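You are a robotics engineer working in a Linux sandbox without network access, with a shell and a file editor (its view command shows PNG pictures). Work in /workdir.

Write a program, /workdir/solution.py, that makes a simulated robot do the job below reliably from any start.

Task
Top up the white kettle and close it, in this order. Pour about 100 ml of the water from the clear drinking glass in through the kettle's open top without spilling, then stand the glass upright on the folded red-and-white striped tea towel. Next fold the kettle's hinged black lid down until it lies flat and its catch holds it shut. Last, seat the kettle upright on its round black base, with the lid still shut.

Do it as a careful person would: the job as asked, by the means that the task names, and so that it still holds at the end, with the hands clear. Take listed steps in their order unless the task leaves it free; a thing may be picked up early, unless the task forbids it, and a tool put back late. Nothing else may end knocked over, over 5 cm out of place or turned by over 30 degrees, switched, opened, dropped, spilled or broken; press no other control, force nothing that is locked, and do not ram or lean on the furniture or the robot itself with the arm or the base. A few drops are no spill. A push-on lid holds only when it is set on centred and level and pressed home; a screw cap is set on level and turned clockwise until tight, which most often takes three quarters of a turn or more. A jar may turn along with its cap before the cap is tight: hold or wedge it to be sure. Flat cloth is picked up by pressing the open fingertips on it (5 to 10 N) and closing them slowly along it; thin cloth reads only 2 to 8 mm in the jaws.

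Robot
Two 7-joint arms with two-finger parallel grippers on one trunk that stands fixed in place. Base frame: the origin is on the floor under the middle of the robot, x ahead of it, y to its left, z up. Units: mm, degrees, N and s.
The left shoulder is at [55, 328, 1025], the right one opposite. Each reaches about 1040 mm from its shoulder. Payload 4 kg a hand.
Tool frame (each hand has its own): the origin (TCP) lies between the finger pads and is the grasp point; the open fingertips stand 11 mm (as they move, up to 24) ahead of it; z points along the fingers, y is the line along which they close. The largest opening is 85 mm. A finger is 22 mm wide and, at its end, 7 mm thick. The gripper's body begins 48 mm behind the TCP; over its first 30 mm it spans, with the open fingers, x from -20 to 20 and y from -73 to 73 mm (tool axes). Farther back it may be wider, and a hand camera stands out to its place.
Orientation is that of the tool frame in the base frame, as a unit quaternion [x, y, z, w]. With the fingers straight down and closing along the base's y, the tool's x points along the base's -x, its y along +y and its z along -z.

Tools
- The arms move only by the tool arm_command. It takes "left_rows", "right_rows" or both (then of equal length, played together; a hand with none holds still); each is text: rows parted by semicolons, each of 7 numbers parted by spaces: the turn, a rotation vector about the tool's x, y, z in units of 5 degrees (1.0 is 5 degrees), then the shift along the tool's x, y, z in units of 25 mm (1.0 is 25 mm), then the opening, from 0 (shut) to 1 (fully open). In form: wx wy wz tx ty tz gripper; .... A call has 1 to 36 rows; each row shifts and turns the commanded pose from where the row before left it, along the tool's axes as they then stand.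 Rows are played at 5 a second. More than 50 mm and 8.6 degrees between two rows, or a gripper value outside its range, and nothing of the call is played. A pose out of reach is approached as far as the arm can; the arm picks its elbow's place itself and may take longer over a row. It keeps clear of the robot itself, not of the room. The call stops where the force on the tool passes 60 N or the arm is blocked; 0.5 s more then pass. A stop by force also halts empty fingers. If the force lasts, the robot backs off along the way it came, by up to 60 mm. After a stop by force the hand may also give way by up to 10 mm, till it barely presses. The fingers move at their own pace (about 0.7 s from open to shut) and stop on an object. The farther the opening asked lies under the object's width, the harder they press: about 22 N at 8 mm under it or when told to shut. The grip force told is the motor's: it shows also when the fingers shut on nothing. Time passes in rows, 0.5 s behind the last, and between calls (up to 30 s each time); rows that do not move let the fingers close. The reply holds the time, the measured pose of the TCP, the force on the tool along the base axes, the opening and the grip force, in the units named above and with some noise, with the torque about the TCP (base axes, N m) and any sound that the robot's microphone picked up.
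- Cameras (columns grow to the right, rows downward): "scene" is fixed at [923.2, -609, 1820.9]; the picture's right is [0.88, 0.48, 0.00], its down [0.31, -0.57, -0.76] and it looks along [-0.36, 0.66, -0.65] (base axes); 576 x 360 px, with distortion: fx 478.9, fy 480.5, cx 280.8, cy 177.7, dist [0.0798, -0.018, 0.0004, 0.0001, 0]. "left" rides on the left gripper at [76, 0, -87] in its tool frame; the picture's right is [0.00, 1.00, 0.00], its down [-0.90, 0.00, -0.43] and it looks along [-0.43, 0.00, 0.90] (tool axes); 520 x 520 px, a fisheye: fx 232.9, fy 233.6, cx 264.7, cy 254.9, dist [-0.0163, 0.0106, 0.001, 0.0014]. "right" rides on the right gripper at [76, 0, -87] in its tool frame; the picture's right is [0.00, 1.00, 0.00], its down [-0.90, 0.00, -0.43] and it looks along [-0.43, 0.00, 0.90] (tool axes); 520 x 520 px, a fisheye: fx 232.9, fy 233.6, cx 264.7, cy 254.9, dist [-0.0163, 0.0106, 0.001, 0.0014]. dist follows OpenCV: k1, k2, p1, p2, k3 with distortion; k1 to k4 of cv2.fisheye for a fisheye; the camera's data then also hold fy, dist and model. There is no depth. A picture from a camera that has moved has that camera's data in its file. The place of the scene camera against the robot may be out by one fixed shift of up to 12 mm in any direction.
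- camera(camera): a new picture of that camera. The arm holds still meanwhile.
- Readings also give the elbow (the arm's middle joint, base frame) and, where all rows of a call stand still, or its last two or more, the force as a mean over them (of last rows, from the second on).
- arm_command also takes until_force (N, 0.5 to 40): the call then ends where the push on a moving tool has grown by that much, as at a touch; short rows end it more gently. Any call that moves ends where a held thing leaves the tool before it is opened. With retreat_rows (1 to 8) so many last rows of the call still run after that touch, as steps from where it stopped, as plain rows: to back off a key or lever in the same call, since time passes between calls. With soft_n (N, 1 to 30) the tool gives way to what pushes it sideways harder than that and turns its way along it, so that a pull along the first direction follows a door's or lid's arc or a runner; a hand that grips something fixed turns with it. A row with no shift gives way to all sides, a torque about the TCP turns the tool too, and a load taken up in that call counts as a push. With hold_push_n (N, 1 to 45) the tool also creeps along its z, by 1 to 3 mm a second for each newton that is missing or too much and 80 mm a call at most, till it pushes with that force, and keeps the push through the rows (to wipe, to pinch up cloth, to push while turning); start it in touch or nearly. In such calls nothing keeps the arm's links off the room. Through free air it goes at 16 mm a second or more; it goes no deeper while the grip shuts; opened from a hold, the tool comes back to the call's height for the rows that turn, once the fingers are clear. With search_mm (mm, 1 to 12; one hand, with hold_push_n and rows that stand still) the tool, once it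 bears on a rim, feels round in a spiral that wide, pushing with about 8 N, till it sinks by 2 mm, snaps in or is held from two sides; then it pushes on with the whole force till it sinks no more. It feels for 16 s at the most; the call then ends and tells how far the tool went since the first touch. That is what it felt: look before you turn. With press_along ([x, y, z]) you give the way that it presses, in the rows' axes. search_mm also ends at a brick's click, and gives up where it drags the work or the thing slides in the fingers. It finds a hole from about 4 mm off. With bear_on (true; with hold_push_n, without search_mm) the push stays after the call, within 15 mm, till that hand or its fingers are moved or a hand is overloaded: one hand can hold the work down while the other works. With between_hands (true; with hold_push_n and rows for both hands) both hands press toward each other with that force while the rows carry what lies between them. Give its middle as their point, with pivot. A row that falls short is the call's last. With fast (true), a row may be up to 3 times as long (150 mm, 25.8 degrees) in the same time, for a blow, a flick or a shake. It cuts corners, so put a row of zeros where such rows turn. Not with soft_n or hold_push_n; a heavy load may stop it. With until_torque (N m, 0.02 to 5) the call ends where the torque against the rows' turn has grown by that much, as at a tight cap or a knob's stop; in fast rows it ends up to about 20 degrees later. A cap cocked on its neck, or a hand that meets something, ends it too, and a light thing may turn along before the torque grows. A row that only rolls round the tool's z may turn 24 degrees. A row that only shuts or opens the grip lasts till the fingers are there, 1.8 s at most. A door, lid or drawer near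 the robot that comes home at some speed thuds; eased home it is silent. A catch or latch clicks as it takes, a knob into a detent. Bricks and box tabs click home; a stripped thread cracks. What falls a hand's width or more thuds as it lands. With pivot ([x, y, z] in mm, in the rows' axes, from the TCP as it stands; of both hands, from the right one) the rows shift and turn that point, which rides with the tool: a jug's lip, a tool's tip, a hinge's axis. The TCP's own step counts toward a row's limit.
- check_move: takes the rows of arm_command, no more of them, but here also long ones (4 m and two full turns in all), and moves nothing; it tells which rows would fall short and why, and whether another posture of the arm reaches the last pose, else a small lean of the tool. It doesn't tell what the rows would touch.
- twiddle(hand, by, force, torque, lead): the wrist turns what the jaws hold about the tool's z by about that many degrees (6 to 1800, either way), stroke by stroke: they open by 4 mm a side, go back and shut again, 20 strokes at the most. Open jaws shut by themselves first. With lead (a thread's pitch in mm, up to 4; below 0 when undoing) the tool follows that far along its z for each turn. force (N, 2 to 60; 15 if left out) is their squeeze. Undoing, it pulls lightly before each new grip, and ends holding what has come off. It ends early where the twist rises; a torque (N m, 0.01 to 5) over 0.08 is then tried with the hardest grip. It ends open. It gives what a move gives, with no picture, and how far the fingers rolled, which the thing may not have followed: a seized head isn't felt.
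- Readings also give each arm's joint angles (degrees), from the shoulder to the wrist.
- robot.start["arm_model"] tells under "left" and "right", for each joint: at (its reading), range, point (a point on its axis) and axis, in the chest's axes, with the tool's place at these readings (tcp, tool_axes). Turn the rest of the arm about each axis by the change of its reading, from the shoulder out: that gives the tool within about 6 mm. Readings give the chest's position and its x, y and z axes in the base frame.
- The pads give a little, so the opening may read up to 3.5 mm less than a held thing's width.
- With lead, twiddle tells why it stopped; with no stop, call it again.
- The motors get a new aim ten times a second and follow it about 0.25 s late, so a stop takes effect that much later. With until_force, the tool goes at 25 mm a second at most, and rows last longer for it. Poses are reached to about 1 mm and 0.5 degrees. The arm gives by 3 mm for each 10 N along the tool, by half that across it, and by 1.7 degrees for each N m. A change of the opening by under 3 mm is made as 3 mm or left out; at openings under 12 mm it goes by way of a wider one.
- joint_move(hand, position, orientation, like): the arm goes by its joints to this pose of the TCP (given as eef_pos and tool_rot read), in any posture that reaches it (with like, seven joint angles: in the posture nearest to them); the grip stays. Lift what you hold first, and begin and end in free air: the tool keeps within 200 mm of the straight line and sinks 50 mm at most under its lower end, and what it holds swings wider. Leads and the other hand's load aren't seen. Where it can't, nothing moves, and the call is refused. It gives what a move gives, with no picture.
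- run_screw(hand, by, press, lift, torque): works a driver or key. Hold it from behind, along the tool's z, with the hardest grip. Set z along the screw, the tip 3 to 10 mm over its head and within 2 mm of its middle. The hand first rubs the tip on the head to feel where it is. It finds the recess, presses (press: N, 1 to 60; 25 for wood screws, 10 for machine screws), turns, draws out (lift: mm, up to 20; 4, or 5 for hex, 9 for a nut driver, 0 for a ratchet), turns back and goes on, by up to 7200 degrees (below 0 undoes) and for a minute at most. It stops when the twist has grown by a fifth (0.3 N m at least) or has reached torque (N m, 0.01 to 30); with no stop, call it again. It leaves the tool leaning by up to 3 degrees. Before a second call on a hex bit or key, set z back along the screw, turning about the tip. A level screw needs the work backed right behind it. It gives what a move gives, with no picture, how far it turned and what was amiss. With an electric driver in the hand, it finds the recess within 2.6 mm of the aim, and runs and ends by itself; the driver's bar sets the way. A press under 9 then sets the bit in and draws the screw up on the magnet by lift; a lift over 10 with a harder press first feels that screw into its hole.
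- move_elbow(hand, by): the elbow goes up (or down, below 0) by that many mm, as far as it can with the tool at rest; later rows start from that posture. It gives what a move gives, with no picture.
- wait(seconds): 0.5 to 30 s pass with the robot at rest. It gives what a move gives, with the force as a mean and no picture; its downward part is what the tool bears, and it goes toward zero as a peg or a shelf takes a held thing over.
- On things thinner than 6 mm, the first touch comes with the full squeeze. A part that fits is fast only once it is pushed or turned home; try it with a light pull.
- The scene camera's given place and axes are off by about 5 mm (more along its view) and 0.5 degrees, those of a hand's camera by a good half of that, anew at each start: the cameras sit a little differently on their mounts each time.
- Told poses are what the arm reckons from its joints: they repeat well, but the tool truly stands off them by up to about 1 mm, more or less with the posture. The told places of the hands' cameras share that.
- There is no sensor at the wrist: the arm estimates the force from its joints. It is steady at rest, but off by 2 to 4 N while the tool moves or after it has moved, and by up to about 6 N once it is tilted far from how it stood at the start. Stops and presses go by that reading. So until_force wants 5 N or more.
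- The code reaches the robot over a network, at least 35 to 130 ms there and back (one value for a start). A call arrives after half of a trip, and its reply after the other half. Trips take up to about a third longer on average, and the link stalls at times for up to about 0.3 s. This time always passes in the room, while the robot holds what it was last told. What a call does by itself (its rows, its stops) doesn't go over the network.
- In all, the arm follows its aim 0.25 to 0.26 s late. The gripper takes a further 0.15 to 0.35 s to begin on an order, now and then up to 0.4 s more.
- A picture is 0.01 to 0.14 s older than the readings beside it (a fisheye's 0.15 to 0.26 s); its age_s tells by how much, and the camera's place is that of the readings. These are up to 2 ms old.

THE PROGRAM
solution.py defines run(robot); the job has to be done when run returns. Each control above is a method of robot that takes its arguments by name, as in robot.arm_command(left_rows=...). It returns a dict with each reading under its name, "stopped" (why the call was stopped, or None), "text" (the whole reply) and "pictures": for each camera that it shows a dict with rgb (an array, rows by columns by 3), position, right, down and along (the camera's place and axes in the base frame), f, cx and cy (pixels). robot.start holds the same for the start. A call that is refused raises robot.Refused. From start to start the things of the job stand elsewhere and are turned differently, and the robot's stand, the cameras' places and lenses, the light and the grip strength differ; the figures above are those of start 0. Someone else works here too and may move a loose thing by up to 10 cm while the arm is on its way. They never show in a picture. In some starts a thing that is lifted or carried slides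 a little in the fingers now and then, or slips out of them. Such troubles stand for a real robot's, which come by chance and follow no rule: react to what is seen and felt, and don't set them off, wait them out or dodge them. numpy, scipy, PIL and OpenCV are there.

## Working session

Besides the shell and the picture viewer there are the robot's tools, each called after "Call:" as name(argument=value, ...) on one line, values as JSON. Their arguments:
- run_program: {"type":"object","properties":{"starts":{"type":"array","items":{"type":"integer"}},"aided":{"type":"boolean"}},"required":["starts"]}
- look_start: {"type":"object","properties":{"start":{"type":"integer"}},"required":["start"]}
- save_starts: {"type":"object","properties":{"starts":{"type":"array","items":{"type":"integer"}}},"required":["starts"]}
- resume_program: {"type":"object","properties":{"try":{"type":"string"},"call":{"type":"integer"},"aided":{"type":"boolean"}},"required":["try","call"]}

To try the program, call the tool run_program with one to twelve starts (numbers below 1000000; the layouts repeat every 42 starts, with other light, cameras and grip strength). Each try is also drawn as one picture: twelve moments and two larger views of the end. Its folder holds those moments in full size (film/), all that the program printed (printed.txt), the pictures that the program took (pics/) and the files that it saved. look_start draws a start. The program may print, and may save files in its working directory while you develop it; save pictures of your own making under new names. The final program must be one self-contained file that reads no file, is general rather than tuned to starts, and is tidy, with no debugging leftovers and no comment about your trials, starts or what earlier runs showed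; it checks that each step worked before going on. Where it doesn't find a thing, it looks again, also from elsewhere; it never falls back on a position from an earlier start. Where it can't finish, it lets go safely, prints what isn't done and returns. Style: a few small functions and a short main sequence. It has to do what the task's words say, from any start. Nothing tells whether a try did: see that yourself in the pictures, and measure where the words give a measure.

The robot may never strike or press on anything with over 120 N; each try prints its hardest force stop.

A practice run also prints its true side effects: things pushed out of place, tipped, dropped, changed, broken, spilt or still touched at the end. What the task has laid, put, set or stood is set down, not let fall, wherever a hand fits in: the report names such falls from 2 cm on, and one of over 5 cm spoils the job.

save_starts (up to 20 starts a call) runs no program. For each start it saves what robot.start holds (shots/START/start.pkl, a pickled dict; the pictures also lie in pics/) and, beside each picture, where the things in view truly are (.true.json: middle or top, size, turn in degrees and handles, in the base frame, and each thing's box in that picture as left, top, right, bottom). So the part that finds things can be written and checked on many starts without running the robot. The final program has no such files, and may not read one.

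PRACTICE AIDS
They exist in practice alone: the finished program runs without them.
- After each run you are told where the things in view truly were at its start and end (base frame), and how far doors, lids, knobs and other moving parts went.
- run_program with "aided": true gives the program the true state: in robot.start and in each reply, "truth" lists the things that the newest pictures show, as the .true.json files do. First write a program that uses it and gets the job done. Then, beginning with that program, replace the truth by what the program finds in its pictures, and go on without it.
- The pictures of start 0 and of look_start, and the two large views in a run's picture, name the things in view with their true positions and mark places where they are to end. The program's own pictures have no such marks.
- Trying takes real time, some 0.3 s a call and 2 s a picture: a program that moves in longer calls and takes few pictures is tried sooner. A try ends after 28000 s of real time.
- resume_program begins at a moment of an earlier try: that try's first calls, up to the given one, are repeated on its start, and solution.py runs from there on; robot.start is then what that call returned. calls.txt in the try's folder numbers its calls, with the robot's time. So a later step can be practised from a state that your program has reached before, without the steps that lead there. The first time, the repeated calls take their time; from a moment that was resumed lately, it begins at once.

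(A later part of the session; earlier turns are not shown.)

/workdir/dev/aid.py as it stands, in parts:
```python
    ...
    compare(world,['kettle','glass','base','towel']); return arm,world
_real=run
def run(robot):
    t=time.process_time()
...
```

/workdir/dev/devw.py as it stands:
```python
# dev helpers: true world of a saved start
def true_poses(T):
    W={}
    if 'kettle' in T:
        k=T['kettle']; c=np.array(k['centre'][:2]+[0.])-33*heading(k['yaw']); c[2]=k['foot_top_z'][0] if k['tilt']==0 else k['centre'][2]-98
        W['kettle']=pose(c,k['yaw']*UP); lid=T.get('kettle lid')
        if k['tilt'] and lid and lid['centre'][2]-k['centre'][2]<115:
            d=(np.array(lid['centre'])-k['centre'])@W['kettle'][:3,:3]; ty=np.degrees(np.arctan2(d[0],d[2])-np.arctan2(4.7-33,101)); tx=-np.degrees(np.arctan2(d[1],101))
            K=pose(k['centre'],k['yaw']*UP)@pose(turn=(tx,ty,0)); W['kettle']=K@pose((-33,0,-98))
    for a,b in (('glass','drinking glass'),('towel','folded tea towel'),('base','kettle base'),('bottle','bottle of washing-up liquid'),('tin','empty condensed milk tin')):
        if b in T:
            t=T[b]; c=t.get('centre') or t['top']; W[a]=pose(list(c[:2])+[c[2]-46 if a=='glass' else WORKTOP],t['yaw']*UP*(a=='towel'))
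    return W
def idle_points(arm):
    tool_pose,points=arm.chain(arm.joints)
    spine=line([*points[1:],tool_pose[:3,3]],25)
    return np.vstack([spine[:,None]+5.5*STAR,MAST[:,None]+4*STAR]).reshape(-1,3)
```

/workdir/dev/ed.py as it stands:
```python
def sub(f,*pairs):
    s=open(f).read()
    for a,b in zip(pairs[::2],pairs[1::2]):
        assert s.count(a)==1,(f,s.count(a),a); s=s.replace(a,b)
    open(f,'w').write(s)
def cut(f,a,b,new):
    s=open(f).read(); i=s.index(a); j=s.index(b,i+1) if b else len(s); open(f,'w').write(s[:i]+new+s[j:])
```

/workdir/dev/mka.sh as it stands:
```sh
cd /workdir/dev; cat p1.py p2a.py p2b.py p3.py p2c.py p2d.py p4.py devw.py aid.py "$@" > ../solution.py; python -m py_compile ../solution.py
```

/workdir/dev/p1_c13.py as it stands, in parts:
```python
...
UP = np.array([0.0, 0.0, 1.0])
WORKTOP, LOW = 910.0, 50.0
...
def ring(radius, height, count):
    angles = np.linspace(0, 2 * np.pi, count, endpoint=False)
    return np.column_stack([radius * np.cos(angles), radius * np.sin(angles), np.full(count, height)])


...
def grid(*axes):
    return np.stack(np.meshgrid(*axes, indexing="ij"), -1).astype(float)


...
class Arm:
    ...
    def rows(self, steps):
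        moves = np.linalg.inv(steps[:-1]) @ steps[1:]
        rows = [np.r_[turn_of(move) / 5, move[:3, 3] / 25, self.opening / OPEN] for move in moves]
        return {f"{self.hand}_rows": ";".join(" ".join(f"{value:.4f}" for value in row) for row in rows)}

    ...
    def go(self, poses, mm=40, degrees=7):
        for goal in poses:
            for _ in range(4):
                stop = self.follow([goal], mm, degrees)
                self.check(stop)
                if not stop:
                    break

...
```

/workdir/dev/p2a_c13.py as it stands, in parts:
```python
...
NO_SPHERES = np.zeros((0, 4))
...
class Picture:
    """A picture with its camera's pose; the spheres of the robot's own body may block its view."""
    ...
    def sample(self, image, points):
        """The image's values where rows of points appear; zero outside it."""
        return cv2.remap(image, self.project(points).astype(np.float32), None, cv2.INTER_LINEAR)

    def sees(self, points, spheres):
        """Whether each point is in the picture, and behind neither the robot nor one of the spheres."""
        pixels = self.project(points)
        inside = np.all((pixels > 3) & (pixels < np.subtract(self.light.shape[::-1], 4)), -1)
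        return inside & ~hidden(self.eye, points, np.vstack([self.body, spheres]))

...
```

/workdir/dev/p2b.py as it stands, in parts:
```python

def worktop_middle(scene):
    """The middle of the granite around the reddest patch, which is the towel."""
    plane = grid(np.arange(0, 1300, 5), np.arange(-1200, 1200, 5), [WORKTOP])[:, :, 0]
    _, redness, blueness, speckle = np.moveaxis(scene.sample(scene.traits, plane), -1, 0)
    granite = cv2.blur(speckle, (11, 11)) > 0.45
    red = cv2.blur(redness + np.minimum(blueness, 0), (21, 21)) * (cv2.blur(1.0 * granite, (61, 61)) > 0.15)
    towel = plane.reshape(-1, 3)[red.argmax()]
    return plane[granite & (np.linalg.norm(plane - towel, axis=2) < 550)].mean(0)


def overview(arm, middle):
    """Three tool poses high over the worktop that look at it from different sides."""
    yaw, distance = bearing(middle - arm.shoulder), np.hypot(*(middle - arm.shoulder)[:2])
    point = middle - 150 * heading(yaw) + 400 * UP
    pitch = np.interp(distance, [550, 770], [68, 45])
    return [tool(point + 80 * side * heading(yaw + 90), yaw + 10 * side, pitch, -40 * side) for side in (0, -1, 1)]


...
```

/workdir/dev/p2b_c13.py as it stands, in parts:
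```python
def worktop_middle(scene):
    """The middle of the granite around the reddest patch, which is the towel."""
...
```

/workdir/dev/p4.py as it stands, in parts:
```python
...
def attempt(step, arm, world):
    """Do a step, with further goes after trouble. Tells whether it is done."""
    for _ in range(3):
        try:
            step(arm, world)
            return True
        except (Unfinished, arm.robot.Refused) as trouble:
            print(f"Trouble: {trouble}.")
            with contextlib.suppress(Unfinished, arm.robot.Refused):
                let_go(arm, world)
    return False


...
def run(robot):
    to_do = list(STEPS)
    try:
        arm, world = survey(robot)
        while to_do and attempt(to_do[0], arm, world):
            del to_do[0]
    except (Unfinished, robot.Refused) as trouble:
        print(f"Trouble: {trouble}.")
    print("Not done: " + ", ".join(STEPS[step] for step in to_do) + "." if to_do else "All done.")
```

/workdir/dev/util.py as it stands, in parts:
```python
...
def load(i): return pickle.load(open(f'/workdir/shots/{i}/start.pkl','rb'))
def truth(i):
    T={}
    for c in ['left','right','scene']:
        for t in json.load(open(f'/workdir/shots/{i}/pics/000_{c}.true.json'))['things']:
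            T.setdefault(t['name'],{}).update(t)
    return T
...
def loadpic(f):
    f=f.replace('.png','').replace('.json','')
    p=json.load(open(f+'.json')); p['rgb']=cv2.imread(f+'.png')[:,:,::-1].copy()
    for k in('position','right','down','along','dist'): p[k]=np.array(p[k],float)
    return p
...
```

Call:
save_starts(starts=[16827,20001,20002,20003,20004,20005,20006,20007,20008,20009,20010,20011,20012,20013,20014,20015,20016,20017,20018,20019])

```text
shots/16827: start.pkl, pics/000_scene.true.json, pics/000_right.true.json, pics/000_left.true.json
shots/20001: start.pkl, pics/000_scene.true.json, pics/000_right.true.json, pics/000_left.true.json
shots/20002: start.pkl, pics/000_scene.true.json, pics/000_right.true.json, pics/000_left.true.json
shots/20003: start.pkl, pics/000_scene.true.json, pics/000_right.true.json, pics/000_left.true.json
shots/20004: start.pkl, pics/000_scene.true.json, pics/000_right.true.json, pics/000_left.true.json
shots/20005: start.pkl, pics/000_scene.true.json, pics/000_right.true.json, pics/000_left.true.json
shots/20006: start.pkl, pics/000_scene.true.json, pics/000_right.true.json, pics/000_left.true.json
shots/20007: start.pkl, pics/000_scene.true.json, pics/000_right.true.json, pics/000_left.true.json
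shots/20008: start.pkl, pics/000_scene.true.json, pics/000_right.true.json, pics/000_left.true.json
shots/20009: start.pkl, pics/000_scene.true.json, pics/000_right.true.json, pics/000_left.true.json
shots/20010: start.pkl, pics/000_scene.true.json, pics/000_right.true.json, pics/000_left.true.json
shots/20011: start.pkl, pics/000_scene.true.json, pics/000_right.true.json, pics/000_left.true.json
shots/20012: start.pkl, pics/000_scene.true.json, pics/000_right.true.json, pics/000_left.true.json
shots/20013: start.pkl, pics/000_scene.true.json, pics/000_right.true.json, pics/000_left.true.json
shots/20014: start.pkl, pics/000_scene.true.json, pics/000_right.true.json, pics/000_left.true.json
shots/20015: start.pkl, pics/000_scene.true.json, pics/000_right.true.json, pics/000_left.true.json
shots/20016: start.pkl, pics/000_scene.true.json, pics/000_right.true.json, pics/000_left.true.json
shots/20017: start.pkl, pics/000_scene.true.json, pics/000_right.true.json, pics/000_left.true.json
shots/20018: start.pkl, pics/000_scene.true.json, pics/000_right.true.json, pics/000_left.true.json
shots/20019: start.pkl, pics/000_scene.true.json, pics/000_right.true.json, pics/000_left.true.json
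```

```bash
cd /workdir/dev; ls ../shots/20001 ../shots/20001/pics; cat util.py | head -30
```

```text
../shots/20001:
pics
start.pkl

../shots/20001/pics:
000_left.json
000_left.png
000_left.true.json
000_right.json
000_right.png
000_right.true.json
000_scene.json
000_scene.png
000_scene.true.json
import pickle,json,numpy as np,cv2
def load(i): return pickle.load(open(f'/workdir/shots/{i}/start.pkl','rb'))
def truth(i):
    T={}
    for c in ['left','right','scene']:
        for t in json.load(open(f'/workdir/shots/{i}/pics/000_{c}.true.json'))['things']:
            T.setdefault(t['name'],{}).update(t)
    return T
def project(p,P):
    P=np.asarray(P,float)-p['position']
    x,y,z=P@np.array(p['right']),P@np.array(p['down']),P@np.array(p['along'])
    k=p['dist']
    if p['model']=='fisheye':
        r=np.hypot(x,y)+1e-9; t=np.arctan2(r,z); t2=t*t
        s=t*(1+t2*(k[0]+t2*(k[1]+t2*(k[2]+t2*k[3]))))/r
        u,v=x*s,y*s
    else:
        x,y=x/z,y/z; r2=x*x+y*y; s=1+r2*(k[0]+r2*(k[1]+r2*k[4]))
        u=x*s+2*k[2]*x*y+k[3]*(r2+2*x*x); v=y*s+k[2]*(r2+2*y*y)+2*k[3]*x*y
    return np.stack([p['cx']+p['f']*u,p['cy']+p['fy']*v],-1)
def rect(p,xs,ys,z=910):
    X,Y=np.meshgrid(xs,ys,indexing='ij')
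    uv=project(p,np.stack([X,Y,np.full_like(X,z,dtype=float)],-1)).astype(np.float32)
    return cv2.remap(p['rgb'],uv[...,0],uv[...,1],cv2.INTER_LINEAR)
def loadpic(f):
    f=f.replace('.png','').replace('.json','')
    p=json.load(open(f+'.json')); p['rgb']=cv2.imread(f+'.png')[:,:,::-1].copy()
    for k in('position','right','down','along','dist'): p[k]=np.array(p[k],float)
    return p
def save(f,rgb): cv2.imwrite(f,np.ascontiguousarray(rgb[:,:,::-1]))
```

Call:
save_starts(starts=[20020,20021,20022,20023,20024,20025,20026,20027,20028,20029,20030,20031,20032,20033,20034,20035,20036,20037,20038,20039])

```text
shots/20020: start.pkl, pics/000_scene.true.json, pics/000_right.true.json, pics/000_left.true.json
shots/20021: start.pkl, pics/000_scene.true.json, pics/000_right.true.json, pics/000_left.true.json
shots/20022: start.pkl, pics/000_scene.true.json, pics/000_right.true.json, pics/000_left.true.json
shots/20023: start.pkl, pics/000_scene.true.json, pics/000_right.true.json, pics/000_left.true.json
shots/20024: start.pkl, pics/000_scene.true.json, pics/000_right.true.json, pics/000_left.true.json
shots/20025: start.pkl, pics/000_scene.true.json, pics/000_right.true.json, pics/000_left.true.json
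shots/20026: start.pkl, pics/000_scene.true.json, pics/000_right.true.json, pics/000_left.true.json
shots/20027: start.pkl, pics/000_scene.true.json, pics/000_right.true.json, pics/000_left.true.json
shots/20028: start.pkl, pics/000_scene.true.json, pics/000_right.true.json, pics/000_left.true.json
shots/20029: start.pkl, pics/000_scene.true.json, pics/000_right.true.json, pics/000_left.true.json
shots/20030: start.pkl, pics/000_scene.true.json, pics/000_right.true.json, pics/000_left.true.json
shots/20031: start.pkl, pics/000_scene.true.json, pics/000_right.true.json, pics/000_left.true.json
shots/20032: start.pkl, pics/000_scene.true.json, pics/000_right.true.json, pics/000_left.true.json
shots/20033: start.pkl, pics/000_scene.true.json, pics/000_right.true.json, pics/000_left.true.json
shots/20034: start.pkl, pics/000_scene.true.json, pics/000_right.true.json, pics/000_left.true.json
shots/20035: start.pkl, pics/000_scene.true.json, pics/000_right.true.json, pics/000_left.true.json
shots/20036: start.pkl, pics/000_scene.true.json, pics/000_right.true.json, pics/000_left.true.json
shots/20037: start.pkl, pics/000_scene.true.json, pics/000_right.true.json, pics/000_left.true.json
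shots/20038: start.pkl, pics/000_scene.true.json, pics/000_right.true.json, pics/000_left.true.json
shots/20039: start.pkl, pics/000_scene.true.json, pics/000_right.true.json, pics/000_left.true.json
```

Call:
save_starts(starts=[20040,20041,20042,20043,20044,20045,20046,20047,20048,20049,20050,20051,20052,20053,20054,20055,20056,20057,20058,20059])

```text
shots/20040: start.pkl, pics/000_scene.true.json, pics/000_right.true.json, pics/000_left.true.json
shots/20041: start.pkl, pics/000_scene.true.json, pics/000_right.true.json, pics/000_left.true.json
shots/20042: start.pkl, pics/000_scene.true.json, pics/000_right.true.json, pics/000_left.true.json
shots/20043: start.pkl, pics/000_scene.true.json, pics/000_right.true.json, pics/000_left.true.json
shots/20044: start.pkl, pics/000_scene.true.json, pics/000_right.true.json, pics/000_left.true.json
shots/20045: start.pkl, pics/000_scene.true.json, pics/000_right.true.json, pics/000_left.true.json
shots/20046: start.pkl, pics/000_scene.true.json, pics/000_right.true.json, pics/000_left.true.json
shots/20047: start.pkl, pics/000_scene.true.json, pics/000_right.true.json, pics/000_left.true.json
shots/20048: start.pkl, pics/000_scene.true.json, pics/000_right.true.json, pics/000_left.true.json
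shots/20049: start.pkl, pics/000_scene.true.json, pics/000_right.true.json, pics/000_left.true.json
shots/20050: start.pkl, pics/000_scene.true.json, pics/000_right.true.json, pics/000_left.true.json
shots/20051: start.pkl, pics/000_scene.true.json, pics/000_right.true.json, pics/000_left.true.json
shots/20052: start.pkl, pics/000_scene.true.json, pics/000_right.true.json, pics/000_left.true.json
shots/20053: start.pkl, pics/000_scene.true.json, pics/000_right.true.json, pics/000_left.true.json
shots/20054: start.pkl, pics/000_scene.true.json, pics/000_right.true.json, pics/000_left.true.json
shots/20055: start.pkl, pics/000_scene.true.json, pics/000_right.true.json, pics/000_left.true.json
shots/20056: start.pkl, pics/000_scene.true.json, pics/000_right.true.json, pics/000_left.true.json
shots/20057: start.pkl, pics/000_scene.true.json, pics/000_right.true.json, pics/000_left.true.json
shots/20058: start.pkl, pics/000_scene.true.json, pics/000_right.true.json, pics/000_left.true.json
shots/20059: start.pkl, pics/000_scene.true.json, pics/000_right.true.json, pics/000_left.true.json
```

Call:
save_starts(starts=[20060,20061,20062,20063,20064,20065,20066,20067,20068,20069,20070,20071,20072,20073,20074,20075,20076,20077,20078,20079])

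```text
shots/20060: start.pkl, pics/000_scene.true.json, pics/000_right.true.json, pics/000_left.true.json
shots/20061: start.pkl, pics/000_scene.true.json, pics/000_right.true.json, pics/000_left.true.json
shots/20062: start.pkl, pics/000_scene.true.json, pics/000_right.true.json, pics/000_left.true.json
shots/20063: start.pkl, pics/000_scene.true.json, pics/000_right.true.json, pics/000_left.true.json
shots/20064: start.pkl, pics/000_scene.true.json, pics/000_right.true.json, pics/000_left.true.json
shots/20065: start.pkl, pics/000_scene.true.json, pics/000_right.true.json, pics/000_left.true.json
shots/20066: start.pkl, pics/000_scene.true.json, pics/000_right.true.json, pics/000_left.true.json
shots/20067: start.pkl, pics/000_scene.true.json, pics/000_right.true.json, pics/000_left.true.json
shots/20068: start.pkl, pics/000_scene.true.json, pics/000_right.true.json, pics/000_left.true.json
shots/20069: start.pkl, pics/000_scene.true.json, pics/000_right.true.json, pics/000_left.true.json
shots/20070: start.pkl, pics/000_scene.true.json, pics/000_right.true.json, pics/000_left.true.json
shots/20071: start.pkl, pics/000_scene.true.json, pics/000_right.true.json, pics/000_left.true.json
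shots/20072: start.pkl, pics/000_scene.true.json, pics/000_right.true.json, pics/000_left.true.json
shots/20073: start.pkl, pics/000_scene.true.json, pics/000_right.true.json, pics/000_left.true.json
shots/20074: start.pkl, pics/000_scene.true.json, pics/000_right.true.json, pics/000_left.true.json
shots/20075: start.pkl, pics/000_scene.true.json, pics/000_right.true.json, pics/000_left.true.json
shots/20076: start.pkl, pics/000_scene.true.json, pics/000_right.true.json, pics/000_left.true.json
shots/20077: start.pkl, pics/000_scene.true.json, pics/000_right.true.json, pics/000_left.true.json
shots/20078: start.pkl, pics/000_scene.true.json, pics/000_right.true.json, pics/000_left.true.json
shots/20079: start.pkl, pics/000_scene.true.json, pics/000_right.true.json, pics/000_left.true.json
```

Call:
save_starts(starts=[20080,20081,20082,20083,20084,20085,20086,20087,20088,20089,20090,20091,20092,20093,20094,20095,20096,20097,20098,20099])

```text
shots/20080: start.pkl, pics/000_scene.true.json, pics/000_right.true.json, pics/000_left.true.json
shots/20081: start.pkl, pics/000_scene.true.json, pics/000_right.true.json, pics/000_left.true.json
shots/20082: start.pkl, pics/000_scene.true.json, pics/000_right.true.json, pics/000_left.true.json
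shots/20083: start.pkl, pics/000_scene.true.json, pics/000_right.true.json, pics/000_left.true.json
shots/20084: start.pkl, pics/000_scene.true.json, pics/000_right.true.json, pics/000_left.true.json
shots/20085: start.pkl, pics/000_scene.true.json, pics/000_right.true.json, pics/000_left.true.json
shots/20086: start.pkl, pics/000_scene.true.json, pics/000_right.true.json, pics/000_left.true.json
shots/20087: start.pkl, pics/000_scene.true.json, pics/000_right.true.json, pics/000_left.true.json
shots/20088: start.pkl, pics/000_scene.true.json, pics/000_right.true.json, pics/000_left.true.json
shots/20089: start.pkl, pics/000_scene.true.json, pics/000_right.true.json, pics/000_left.true.json
shots/20090: start.pkl, pics/000_scene.true.json, pics/000_right.true.json, pics/000_left.true.json
shots/20091: start.pkl, pics/000_scene.true.json, pics/000_right.true.json, pics/000_left.true.json
shots/20092: start.pkl, pics/000_scene.true.json, pics/000_right.true.json, pics/000_left.true.json
shots/20093: start.pkl, pics/000_scene.true.json, pics/000_right.true.json, pics/000_left.true.json
shots/20094: start.pkl, pics/000_scene.true.json, pics/000_right.true.json, pics/000_left.true.json
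shots/20095: start.pkl, pics/000_scene.true.json, pics/000_right.true.json, pics/000_left.true.json
shots/20096: start.pkl, pics/000_scene.true.json, pics/000_right.true.json, pics/000_left.true.json
shots/20097: start.pkl, pics/000_scene.true.json, pics/000_right.true.json, pics/000_left.true.json
shots/20098: start.pkl, pics/000_scene.true.json, pics/000_right.true.json, pics/000_left.true.json
shots/20099: start.pkl, pics/000_scene.true.json, pics/000_right.true.json, pics/000_left.true.json
```

Call:
save_starts(starts=[20100,20101,20102,20103,20104,20105,20106,20107,20108,20109,20110,20111,20112,20113,20114,20115,20116,20117,20118,20119])

```text
shots/20100: start.pkl, pics/000_scene.true.json, pics/000_right.true.json, pics/000_left.true.json
shots/20101: start.pkl, pics/000_scene.true.json, pics/000_right.true.json, pics/000_left.true.json
shots/20102: start.pkl, pics/000_scene.true.json, pics/000_right.true.json, pics/000_left.true.json
shots/20103: start.pkl, pics/000_scene.true.json, pics/000_right.true.json, pics/000_left.true.json
shots/20104: start.pkl, pics/000_scene.true.json, pics/000_right.true.json, pics/000_left.true.json
shots/20105: start.pkl, pics/000_scene.true.json, pics/000_right.true.json, pics/000_left.true.json
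shots/20106: start.pkl, pics/000_scene.true.json, pics/000_right.true.json, pics/000_left.true.json
shots/20107: start.pkl, pics/000_scene.true.json, pics/000_right.true.json, pics/000_left.true.json
shots/20108: start.pkl, pics/000_scene.true.json, pics/000_right.true.json, pics/000_left.true.json
shots/20109: start.pkl, pics/000_scene.true.json, pics/000_right.true.json, pics/000_left.true.json
shots/20110: start.pkl, pics/000_scene.true.json, pics/000_right.true.json, pics/000_left.true.json
shots/20111: start.pkl, pics/000_scene.true.json, pics/000_right.true.json, pics/000_left.true.json
shots/20112: start.pkl, pics/000_scene.true.json, pics/000_right.true.json, pics/000_left.true.json
shots/20113: start.pkl, pics/000_scene.true.json, pics/000_right.true.json, pics/000_left.true.json
shots/20114: start.pkl, pics/000_scene.true.json, pics/000_right.true.json, pics/000_left.true.json
shots/20115: start.pkl, pics/000_scene.true.json, pics/000_right.true.json, pics/000_left.true.json
shots/20116: start.pkl, pics/000_scene.true.json, pics/000_right.true.json, pics/000_left.true.json
shots/20117: start.pkl, pics/000_scene.true.json, pics/000_right.true.json, pics/000_left.true.json
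shots/20118: start.pkl, pics/000_scene.true.json, pics/000_right.true.json, pics/000_left.true.json
shots/20119: start.pkl, pics/000_scene.true.json, pics/000_right.true.json, pics/000_left.true.json
```

```bash
cd /workdir/dev; cat > j1.py <<'E'
from ds import *
import json,warnings
warnings.simplefilter('ignore')
def layouts():
    L={}
    for d in sorted(glob.glob('/workdir/shots/*')):
        s=int(d.split('/')[-1]); W=true_poses(util.truth(s))
        for n in ('kettle','glass','towel','base'):
            if n in W: L.setdefault(s%42,{})[n]=W[n][:3,3]
    return L
def starts():
    S={}
    for d in glob.glob('/workdir/shots/*'): S[int(d.split('/')[-1])]=d+'/pics/000_scene'
    for d in sorted(glob.glob('/workdir/runs/*/pics/000_scene.png')):
        r=d.split('/')[-3]; s=int(r.split('start')[1])
        if s not in S: S[s]=d[:-4]
    return dict(sorted(S.items()))
if __name__=='__main__':
    L=layouts(); S=starts(); print(len(S),[ (k,list(v)) for k,v in L.items() if len(v)<4])
    out={}
    for s,f in S.items():
        P=Picture(util.loadpic(f)); m=worktop_middle(P); c=np.mean(list(L[s%42].values()),0)
        out[s]=(m-c)[:2]
    E=np.array(list(out.values())); d=np.hypot(*E.T); print(np.nanpercentile(d,[50,90,95,99,100]),np.nanmean(E,0))
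    for (s,e),x in zip(out.items(),d):
        if not x<130: print(s,s%42,e)
    for k in (0,1,27): print(k,[ (s,util.loadpic(f)['position'].round().tolist(),round(util.loadpic(f)['f'])) for s,f in S.items() if s%42==k])
E
python j1.py
```

```text
329 []
[ 39.6  78.2  93.3 114.6 122.7] [-9.8 14.3]
16827 27 [nan nan]
0 [(0, [923.0, -609.0, 1821.0], 479), (42, [954.0, -661.0, 1749.0], 479), (84, [774.0, -772.0, 2185.0], 479), (4200, [775.0, -709.0, 1750.0], 477), (6300, [179.0, 344.0, 1916.0], 425), (8400, [467.0, -630.0, 1817.0], 450), (12600, [490.0, -656.0, 1796.0], 346), (20034, [960.0, -559.0, 1853.0], 479), (20076, [820.0, -820.0, 2139.0], 479), (20118, [963.0, -588.0, 1824.0], 479)]
1 [(1, [972.0, -494.0, 1864.0], 479), (43, [561.0, -842.0, 2086.0], 479), (5419, [466.0, -661.0, 1737.0], 356), (8401, [573.0, -463.0, 1948.0], 479), (12601, [781.0, -792.0, 2132.0], 479), (16801, [765.0, -900.0, 2024.0], 479), (20035, [814.0, -494.0, 1916.0], 479), (20077, [658.0, -537.0, 1897.0], 399), (20119, [565.0, -592.0, 1839.0], 479)]
27 [(27, [724.0, -784.0, 2152.0], 479), (4227, [904.0, -430.0, 1943.0], 469), (8427, [356.0, -594.0, 1776.0], 479), (12627, [364.0, -598.0, 1774.0], 479), (16827, [319.0, -636.0, 1702.0], 316), (20019, [792.0, -613.0, 1823.0], 479), (20061, [935.0, -441.0, 1926.0], 471), (20103, [303.0, -460.0, 1867.0], 479)]
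```

```bash
cd /workdir/dev; cat > j2.py <<'E'
from j1 import *
L=layouts(); S=starts()
plane = grid(np.arange(0, 1300, 5), np.arange(-1200, 1200, 5), [WORKTOP])[:, :, 0]
D={}
for s,f in S.items():
    scene=Picture(util.loadpic(f))
    _, redness, blueness, speckle = np.moveaxis(scene.sample(scene.traits, plane), -1, 0)
    granite = cv2.blur(speckle, (11, 11)) > 0.45
    red = cv2.blur(redness + np.minimum(blueness, 0), (21, 21))
    c=np.mean(list(L[s%42].values()),0)
    near=np.linalg.norm(plane-L[s%42]['towel']*[1,1,0]-WORKTOP*UP,axis=2)<120
    g=cv2.blur(1.0*granite,(61,61))
    D[s]=(granite,red.astype(np.float16),c,L[s%42]['towel'],(red*(g>.15))[near].max(),(red*(g>.15))[~near].max())
pickle.dump(D,open('j2.pkl','wb'))
a=np.array([v[4:] for v in D.values()]); print(np.percentile(a,[0,1,5,50,95,99,100],axis=0).T*100)
for s,v in D.items():
    if v[4]<0.15: print(s,np.array(v[4:])*100)
def mid(granite,red,k,size=91):
    g=cv2.blur(1.0*granite,(size,size),borderType=cv2.BORDER_CONSTANT)
    p=plane.reshape(-1,3)[(g*(1+k*np.maximum(red,0))).argmax()]
    return plane[granite & (np.linalg.norm(plane - p, axis=2) < 550)].mean(0)
for size in (61,91,121):
  for k in (0,3,10):
    d=np.array([np.hypot(*(mid(g,r.astype(float),k,size)-c)[:2]) for g,r,c,*_ in D.values()]); print(size,k,np.percentile(d,[50,90,99,100]),[(s,s%42) for s,x in zip(D,d) if x>150][:8])
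E
python j2.py
```

```text
[[ 0.  18.8 26.4 36.9 42.4 46.1 47.9]
 [ 0.   1.6  3.4  8.7 15.7 19.  26.8]]
39 [11.6  5. ]
16827 [-0. -0.]
61 0 [ 56.9 102.  141.2 145.1] []
61 3 [ 38.   69.2 101.8 115.6] []
61 10 [ 38.4  67.9  95.3 103.3] []
91 0 [ 47.8  86.9 113.2 120. ] []
91 3 [ 37.7  69.5 100.5 113.6] []
91 10 [ 38.9  66.2  98.4 104.8] []
121 0 [ 45.6  81.8 104.3 110.5] []
121 3 [ 39.8  71.1  99.4 107.5] []
121 10 [ 38.8  67.3 100.7 108.6] []
```

```bash
cd /workdir/dev; cat > j3.py <<'E'
from j1 import *
D=pickle.load(open('j2.pkl','rb'))
plane = grid(np.arange(0, 1300, 5), np.arange(-1200, 1200, 5), [WORKTOP])[:, :, 0]
R_=[];A=[]
for s,(g,r,c,*_) in D.items():
    b=cv2.blur(1.0*g,(121,121),borderType=cv2.BORDER_CONSTANT); d=np.linalg.norm((plane-c)[...,:2],axis=2)
    R_.append(b[d>500].max()/b.max()); A.append(b.max())
print(np.percentile(R_,[50,90,99,100])*100,np.percentile(A,[0,1,10,50])*100,[s for s,a in zip(D,A) if a<np.percentile(A,2)])
# arm choice
L=layouts()
for k in range(42):
    c=np.mean(list(L[k].values()),0); ms=[]
    for s,(g,r,c,*_) in D.items():
        if s%42==k:
            b=cv2.blur(1.0*g,(121,121),borderType=cv2.BORDER_CONSTANT); p=plane.reshape(-1,3)[b.argmax()]
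            ms.append(plane[g & (np.linalg.norm(plane - p, axis=2) < 550)].mean(0))
    ms=np.array(ms)
    if np.abs(ms[:,1]).min()<90: print(k,c[:2],ms[:,1].min().round(),ms[:,1].max().round(),ms[:,0].min().round(),ms[:,0].max().round())
E
python j3.py
```

```text
[33.3 43.1 51.7 61.7] [56.5 58.5 68.6 76.7] [17, 52, 4210, 8410, 20060, 20102, 20112]
38 [761.4 168.3] 78.0 161.0 764.0 820.0
```

```bash
cd /workdir/dev; python - <<'E'
from ed import *
cut('p2b.py','def worktop_middle','def overview','''def worktop_middle(scene):
    """The middle of the largest stretch of granite."""
    plane = grid(np.arange(0, 1300, 5), np.arange(-1200, 1200, 5), [WORKTOP])[:, :, 0]
    granite = cv2.blur(scene.sample(scene.speckle, plane), (11, 11)) > 0.45
    widest = plane.reshape(-1, 3)[cv2.blur(1.0 * granite, (121, 121), borderType=cv2.BORDER_CONSTANT).argmax()]
    return plane[granite & (np.linalg.norm(plane - widest, axis=2) < 550)].mean(0)


''')
sub('p4.py',
'''"""Do a step, with further goes after trouble. Tells whether it is done."""''','''"""Do a step; after trouble of any kind, let go safely and have a further go. Tells whether it is done."""''',
"        except (Unfinished, arm.robot.Refused) as trouble:","        except Exception as trouble:",
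"    except (Unfinished, robot.Refused) as trouble:","    except Exception as trouble:")
sub('aid.py',"_real=run\n","""_print=print
def print(*a,**k):
    e=sys.exc_info()
    if a and str(a[0]).startswith('Trouble') and e[0]: _print(' @%d'%(TRACE[-1][0] if TRACE else 0),e[0].__name__,[(f.name,f.lineno) for f in traceback.extract_tb(e[2])][1:][-4:],end=' ')
    _print(*a,**k)
_real=run
""")
E
sh mka.sh; cat > j4.py <<'E'
from j1 import *
L=layouts(); rows=[]
for s in [16827]+list(range(20001,20120)):
    st=util.load(s); r=R(); r.start=st; P=Picture(st['pictures']['scene']); m=worktop_middle(P)
    arm,idle=sorted((Arm(r,h) for h in('left','right')),key=lambda a:np.linalg.norm(a.shoulder-m))
    Q=Picture(st['pictures']['scene'],idle.body); l=L[s%42]
    vis=[Q.sees(l[n]*[1,1,0]+ring(80,WORKTOP+20,24),NO_SPHERES).mean() for n in('base','kettle','towel','glass')]
    px=P.data['f']/np.linalg.norm(P.eye-l['base']); el=np.degrees(np.arcsin((P.eye[2]-WORKTOP)/np.linalg.norm(P.eye-l['base'])))
    o=[]
    for im in (st['pictures'][arm.hand]['rgb'][60:330,130:390],st['pictures']['scene']['rgb']):
        g=im.astype(np.float32); lum=g.mean(2); hp=lum-cv2.GaussianBlur(lum,(0,0),1); mp=cv2.GaussianBlur(lum,(0,0),1)-cv2.GaussianBlur(lum,(0,0),2)
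        o+=[np.percentile(lum,85),np.percentile(np.abs(hp),30),np.percentile(np.abs(hp),98)/np.percentile(np.abs(mp),98),np.log(g[...,0].mean()/g[...,2].mean()),np.log(g[...,1].mean()**2/g[...,2].mean()/g[...,0].mean())]
    rows.append([s,*vis,px,el,*o])
A=np.array(rows); N='vb vk vt vg px el hbright hnoise hsharp hrb hg sbright snoise ssharp srb sg'.split()
for i,n in enumerate(N,1):
    o=np.argsort(A[:,i]); print(n,'med %.2f'%np.median(A[:,i]),' lo',['%d:%.2f'%tuple(A[k,[0,i]]) for k in o[:3]],'hi',['%d:%.2f'%tuple(A[k,[0,i]]) for k in o[-2:]] if i>4 else '')
E
python j4.py
```

```text
vb med 1.00  lo ['16827:1.00', '20001:1.00', '20002:1.00'] hi 
vk med 1.00  lo ['20017:0.75', '20040:0.75', '20004:0.88'] hi 
vt med 1.00  lo ['16827:0.00', '20030:0.42', '20040:0.92'] hi 
vg med 1.00  lo ['20040:0.46', '20106:0.58', '20061:0.75'] hi 
px med 0.35  lo ['20091:0.20', '16827:0.23', '20086:0.24'] hi ['20004:0.39', '20028:0.39']
el med 47.94  lo ['20030:32.46', '20017:34.30', '20071:34.49'] hi ['20083:75.79', '20079:76.53']
hbright med 142.17  lo ['20115:105.67', '20018:112.33', '20028:114.67'] hi ['20110:190.33', '20114:192.33']
hnoise med 0.57  lo ['20097:0.28', '20084:0.28', '20100:0.29'] hi ['20028:1.41', '20060:1.46']
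hsharp med 1.02  lo ['20041:0.72', '20116:0.75', '20064:0.76'] hi ['20072:1.46', '20055:1.51']
hrb med 0.24  lo ['20025:0.07', '20090:0.11', '20117:0.14'] hi ['20060:0.43', '20065:0.45']
hg med 0.07  lo ['20028:-0.03', '20060:-0.03', '20018:-0.02'] hi ['20117:0.12', '20002:0.12']
sbright med 188.67  lo ['20119:151.00', '20013:153.67', '20029:154.67'] hi ['20055:231.67', '20003:240.67']
snoise med 0.55  lo ['20074:0.26', '20114:0.27', '20051:0.28'] hi ['20090:0.98', '20063:1.00']
ssharp med 1.32  lo ['20010:1.03', '20089:1.04', '20087:1.04'] hi ['20019:1.64', '20082:1.68']
srb med 0.20  lo ['20019:-0.06', '20090:0.03', '20028:0.03'] hi ['20113:0.31', '20080:0.31']
sg med 0.07  lo ['20091:0.01', '20119:0.01', '20064:0.02'] hi ['20042:0.11', '20117:0.12']
```

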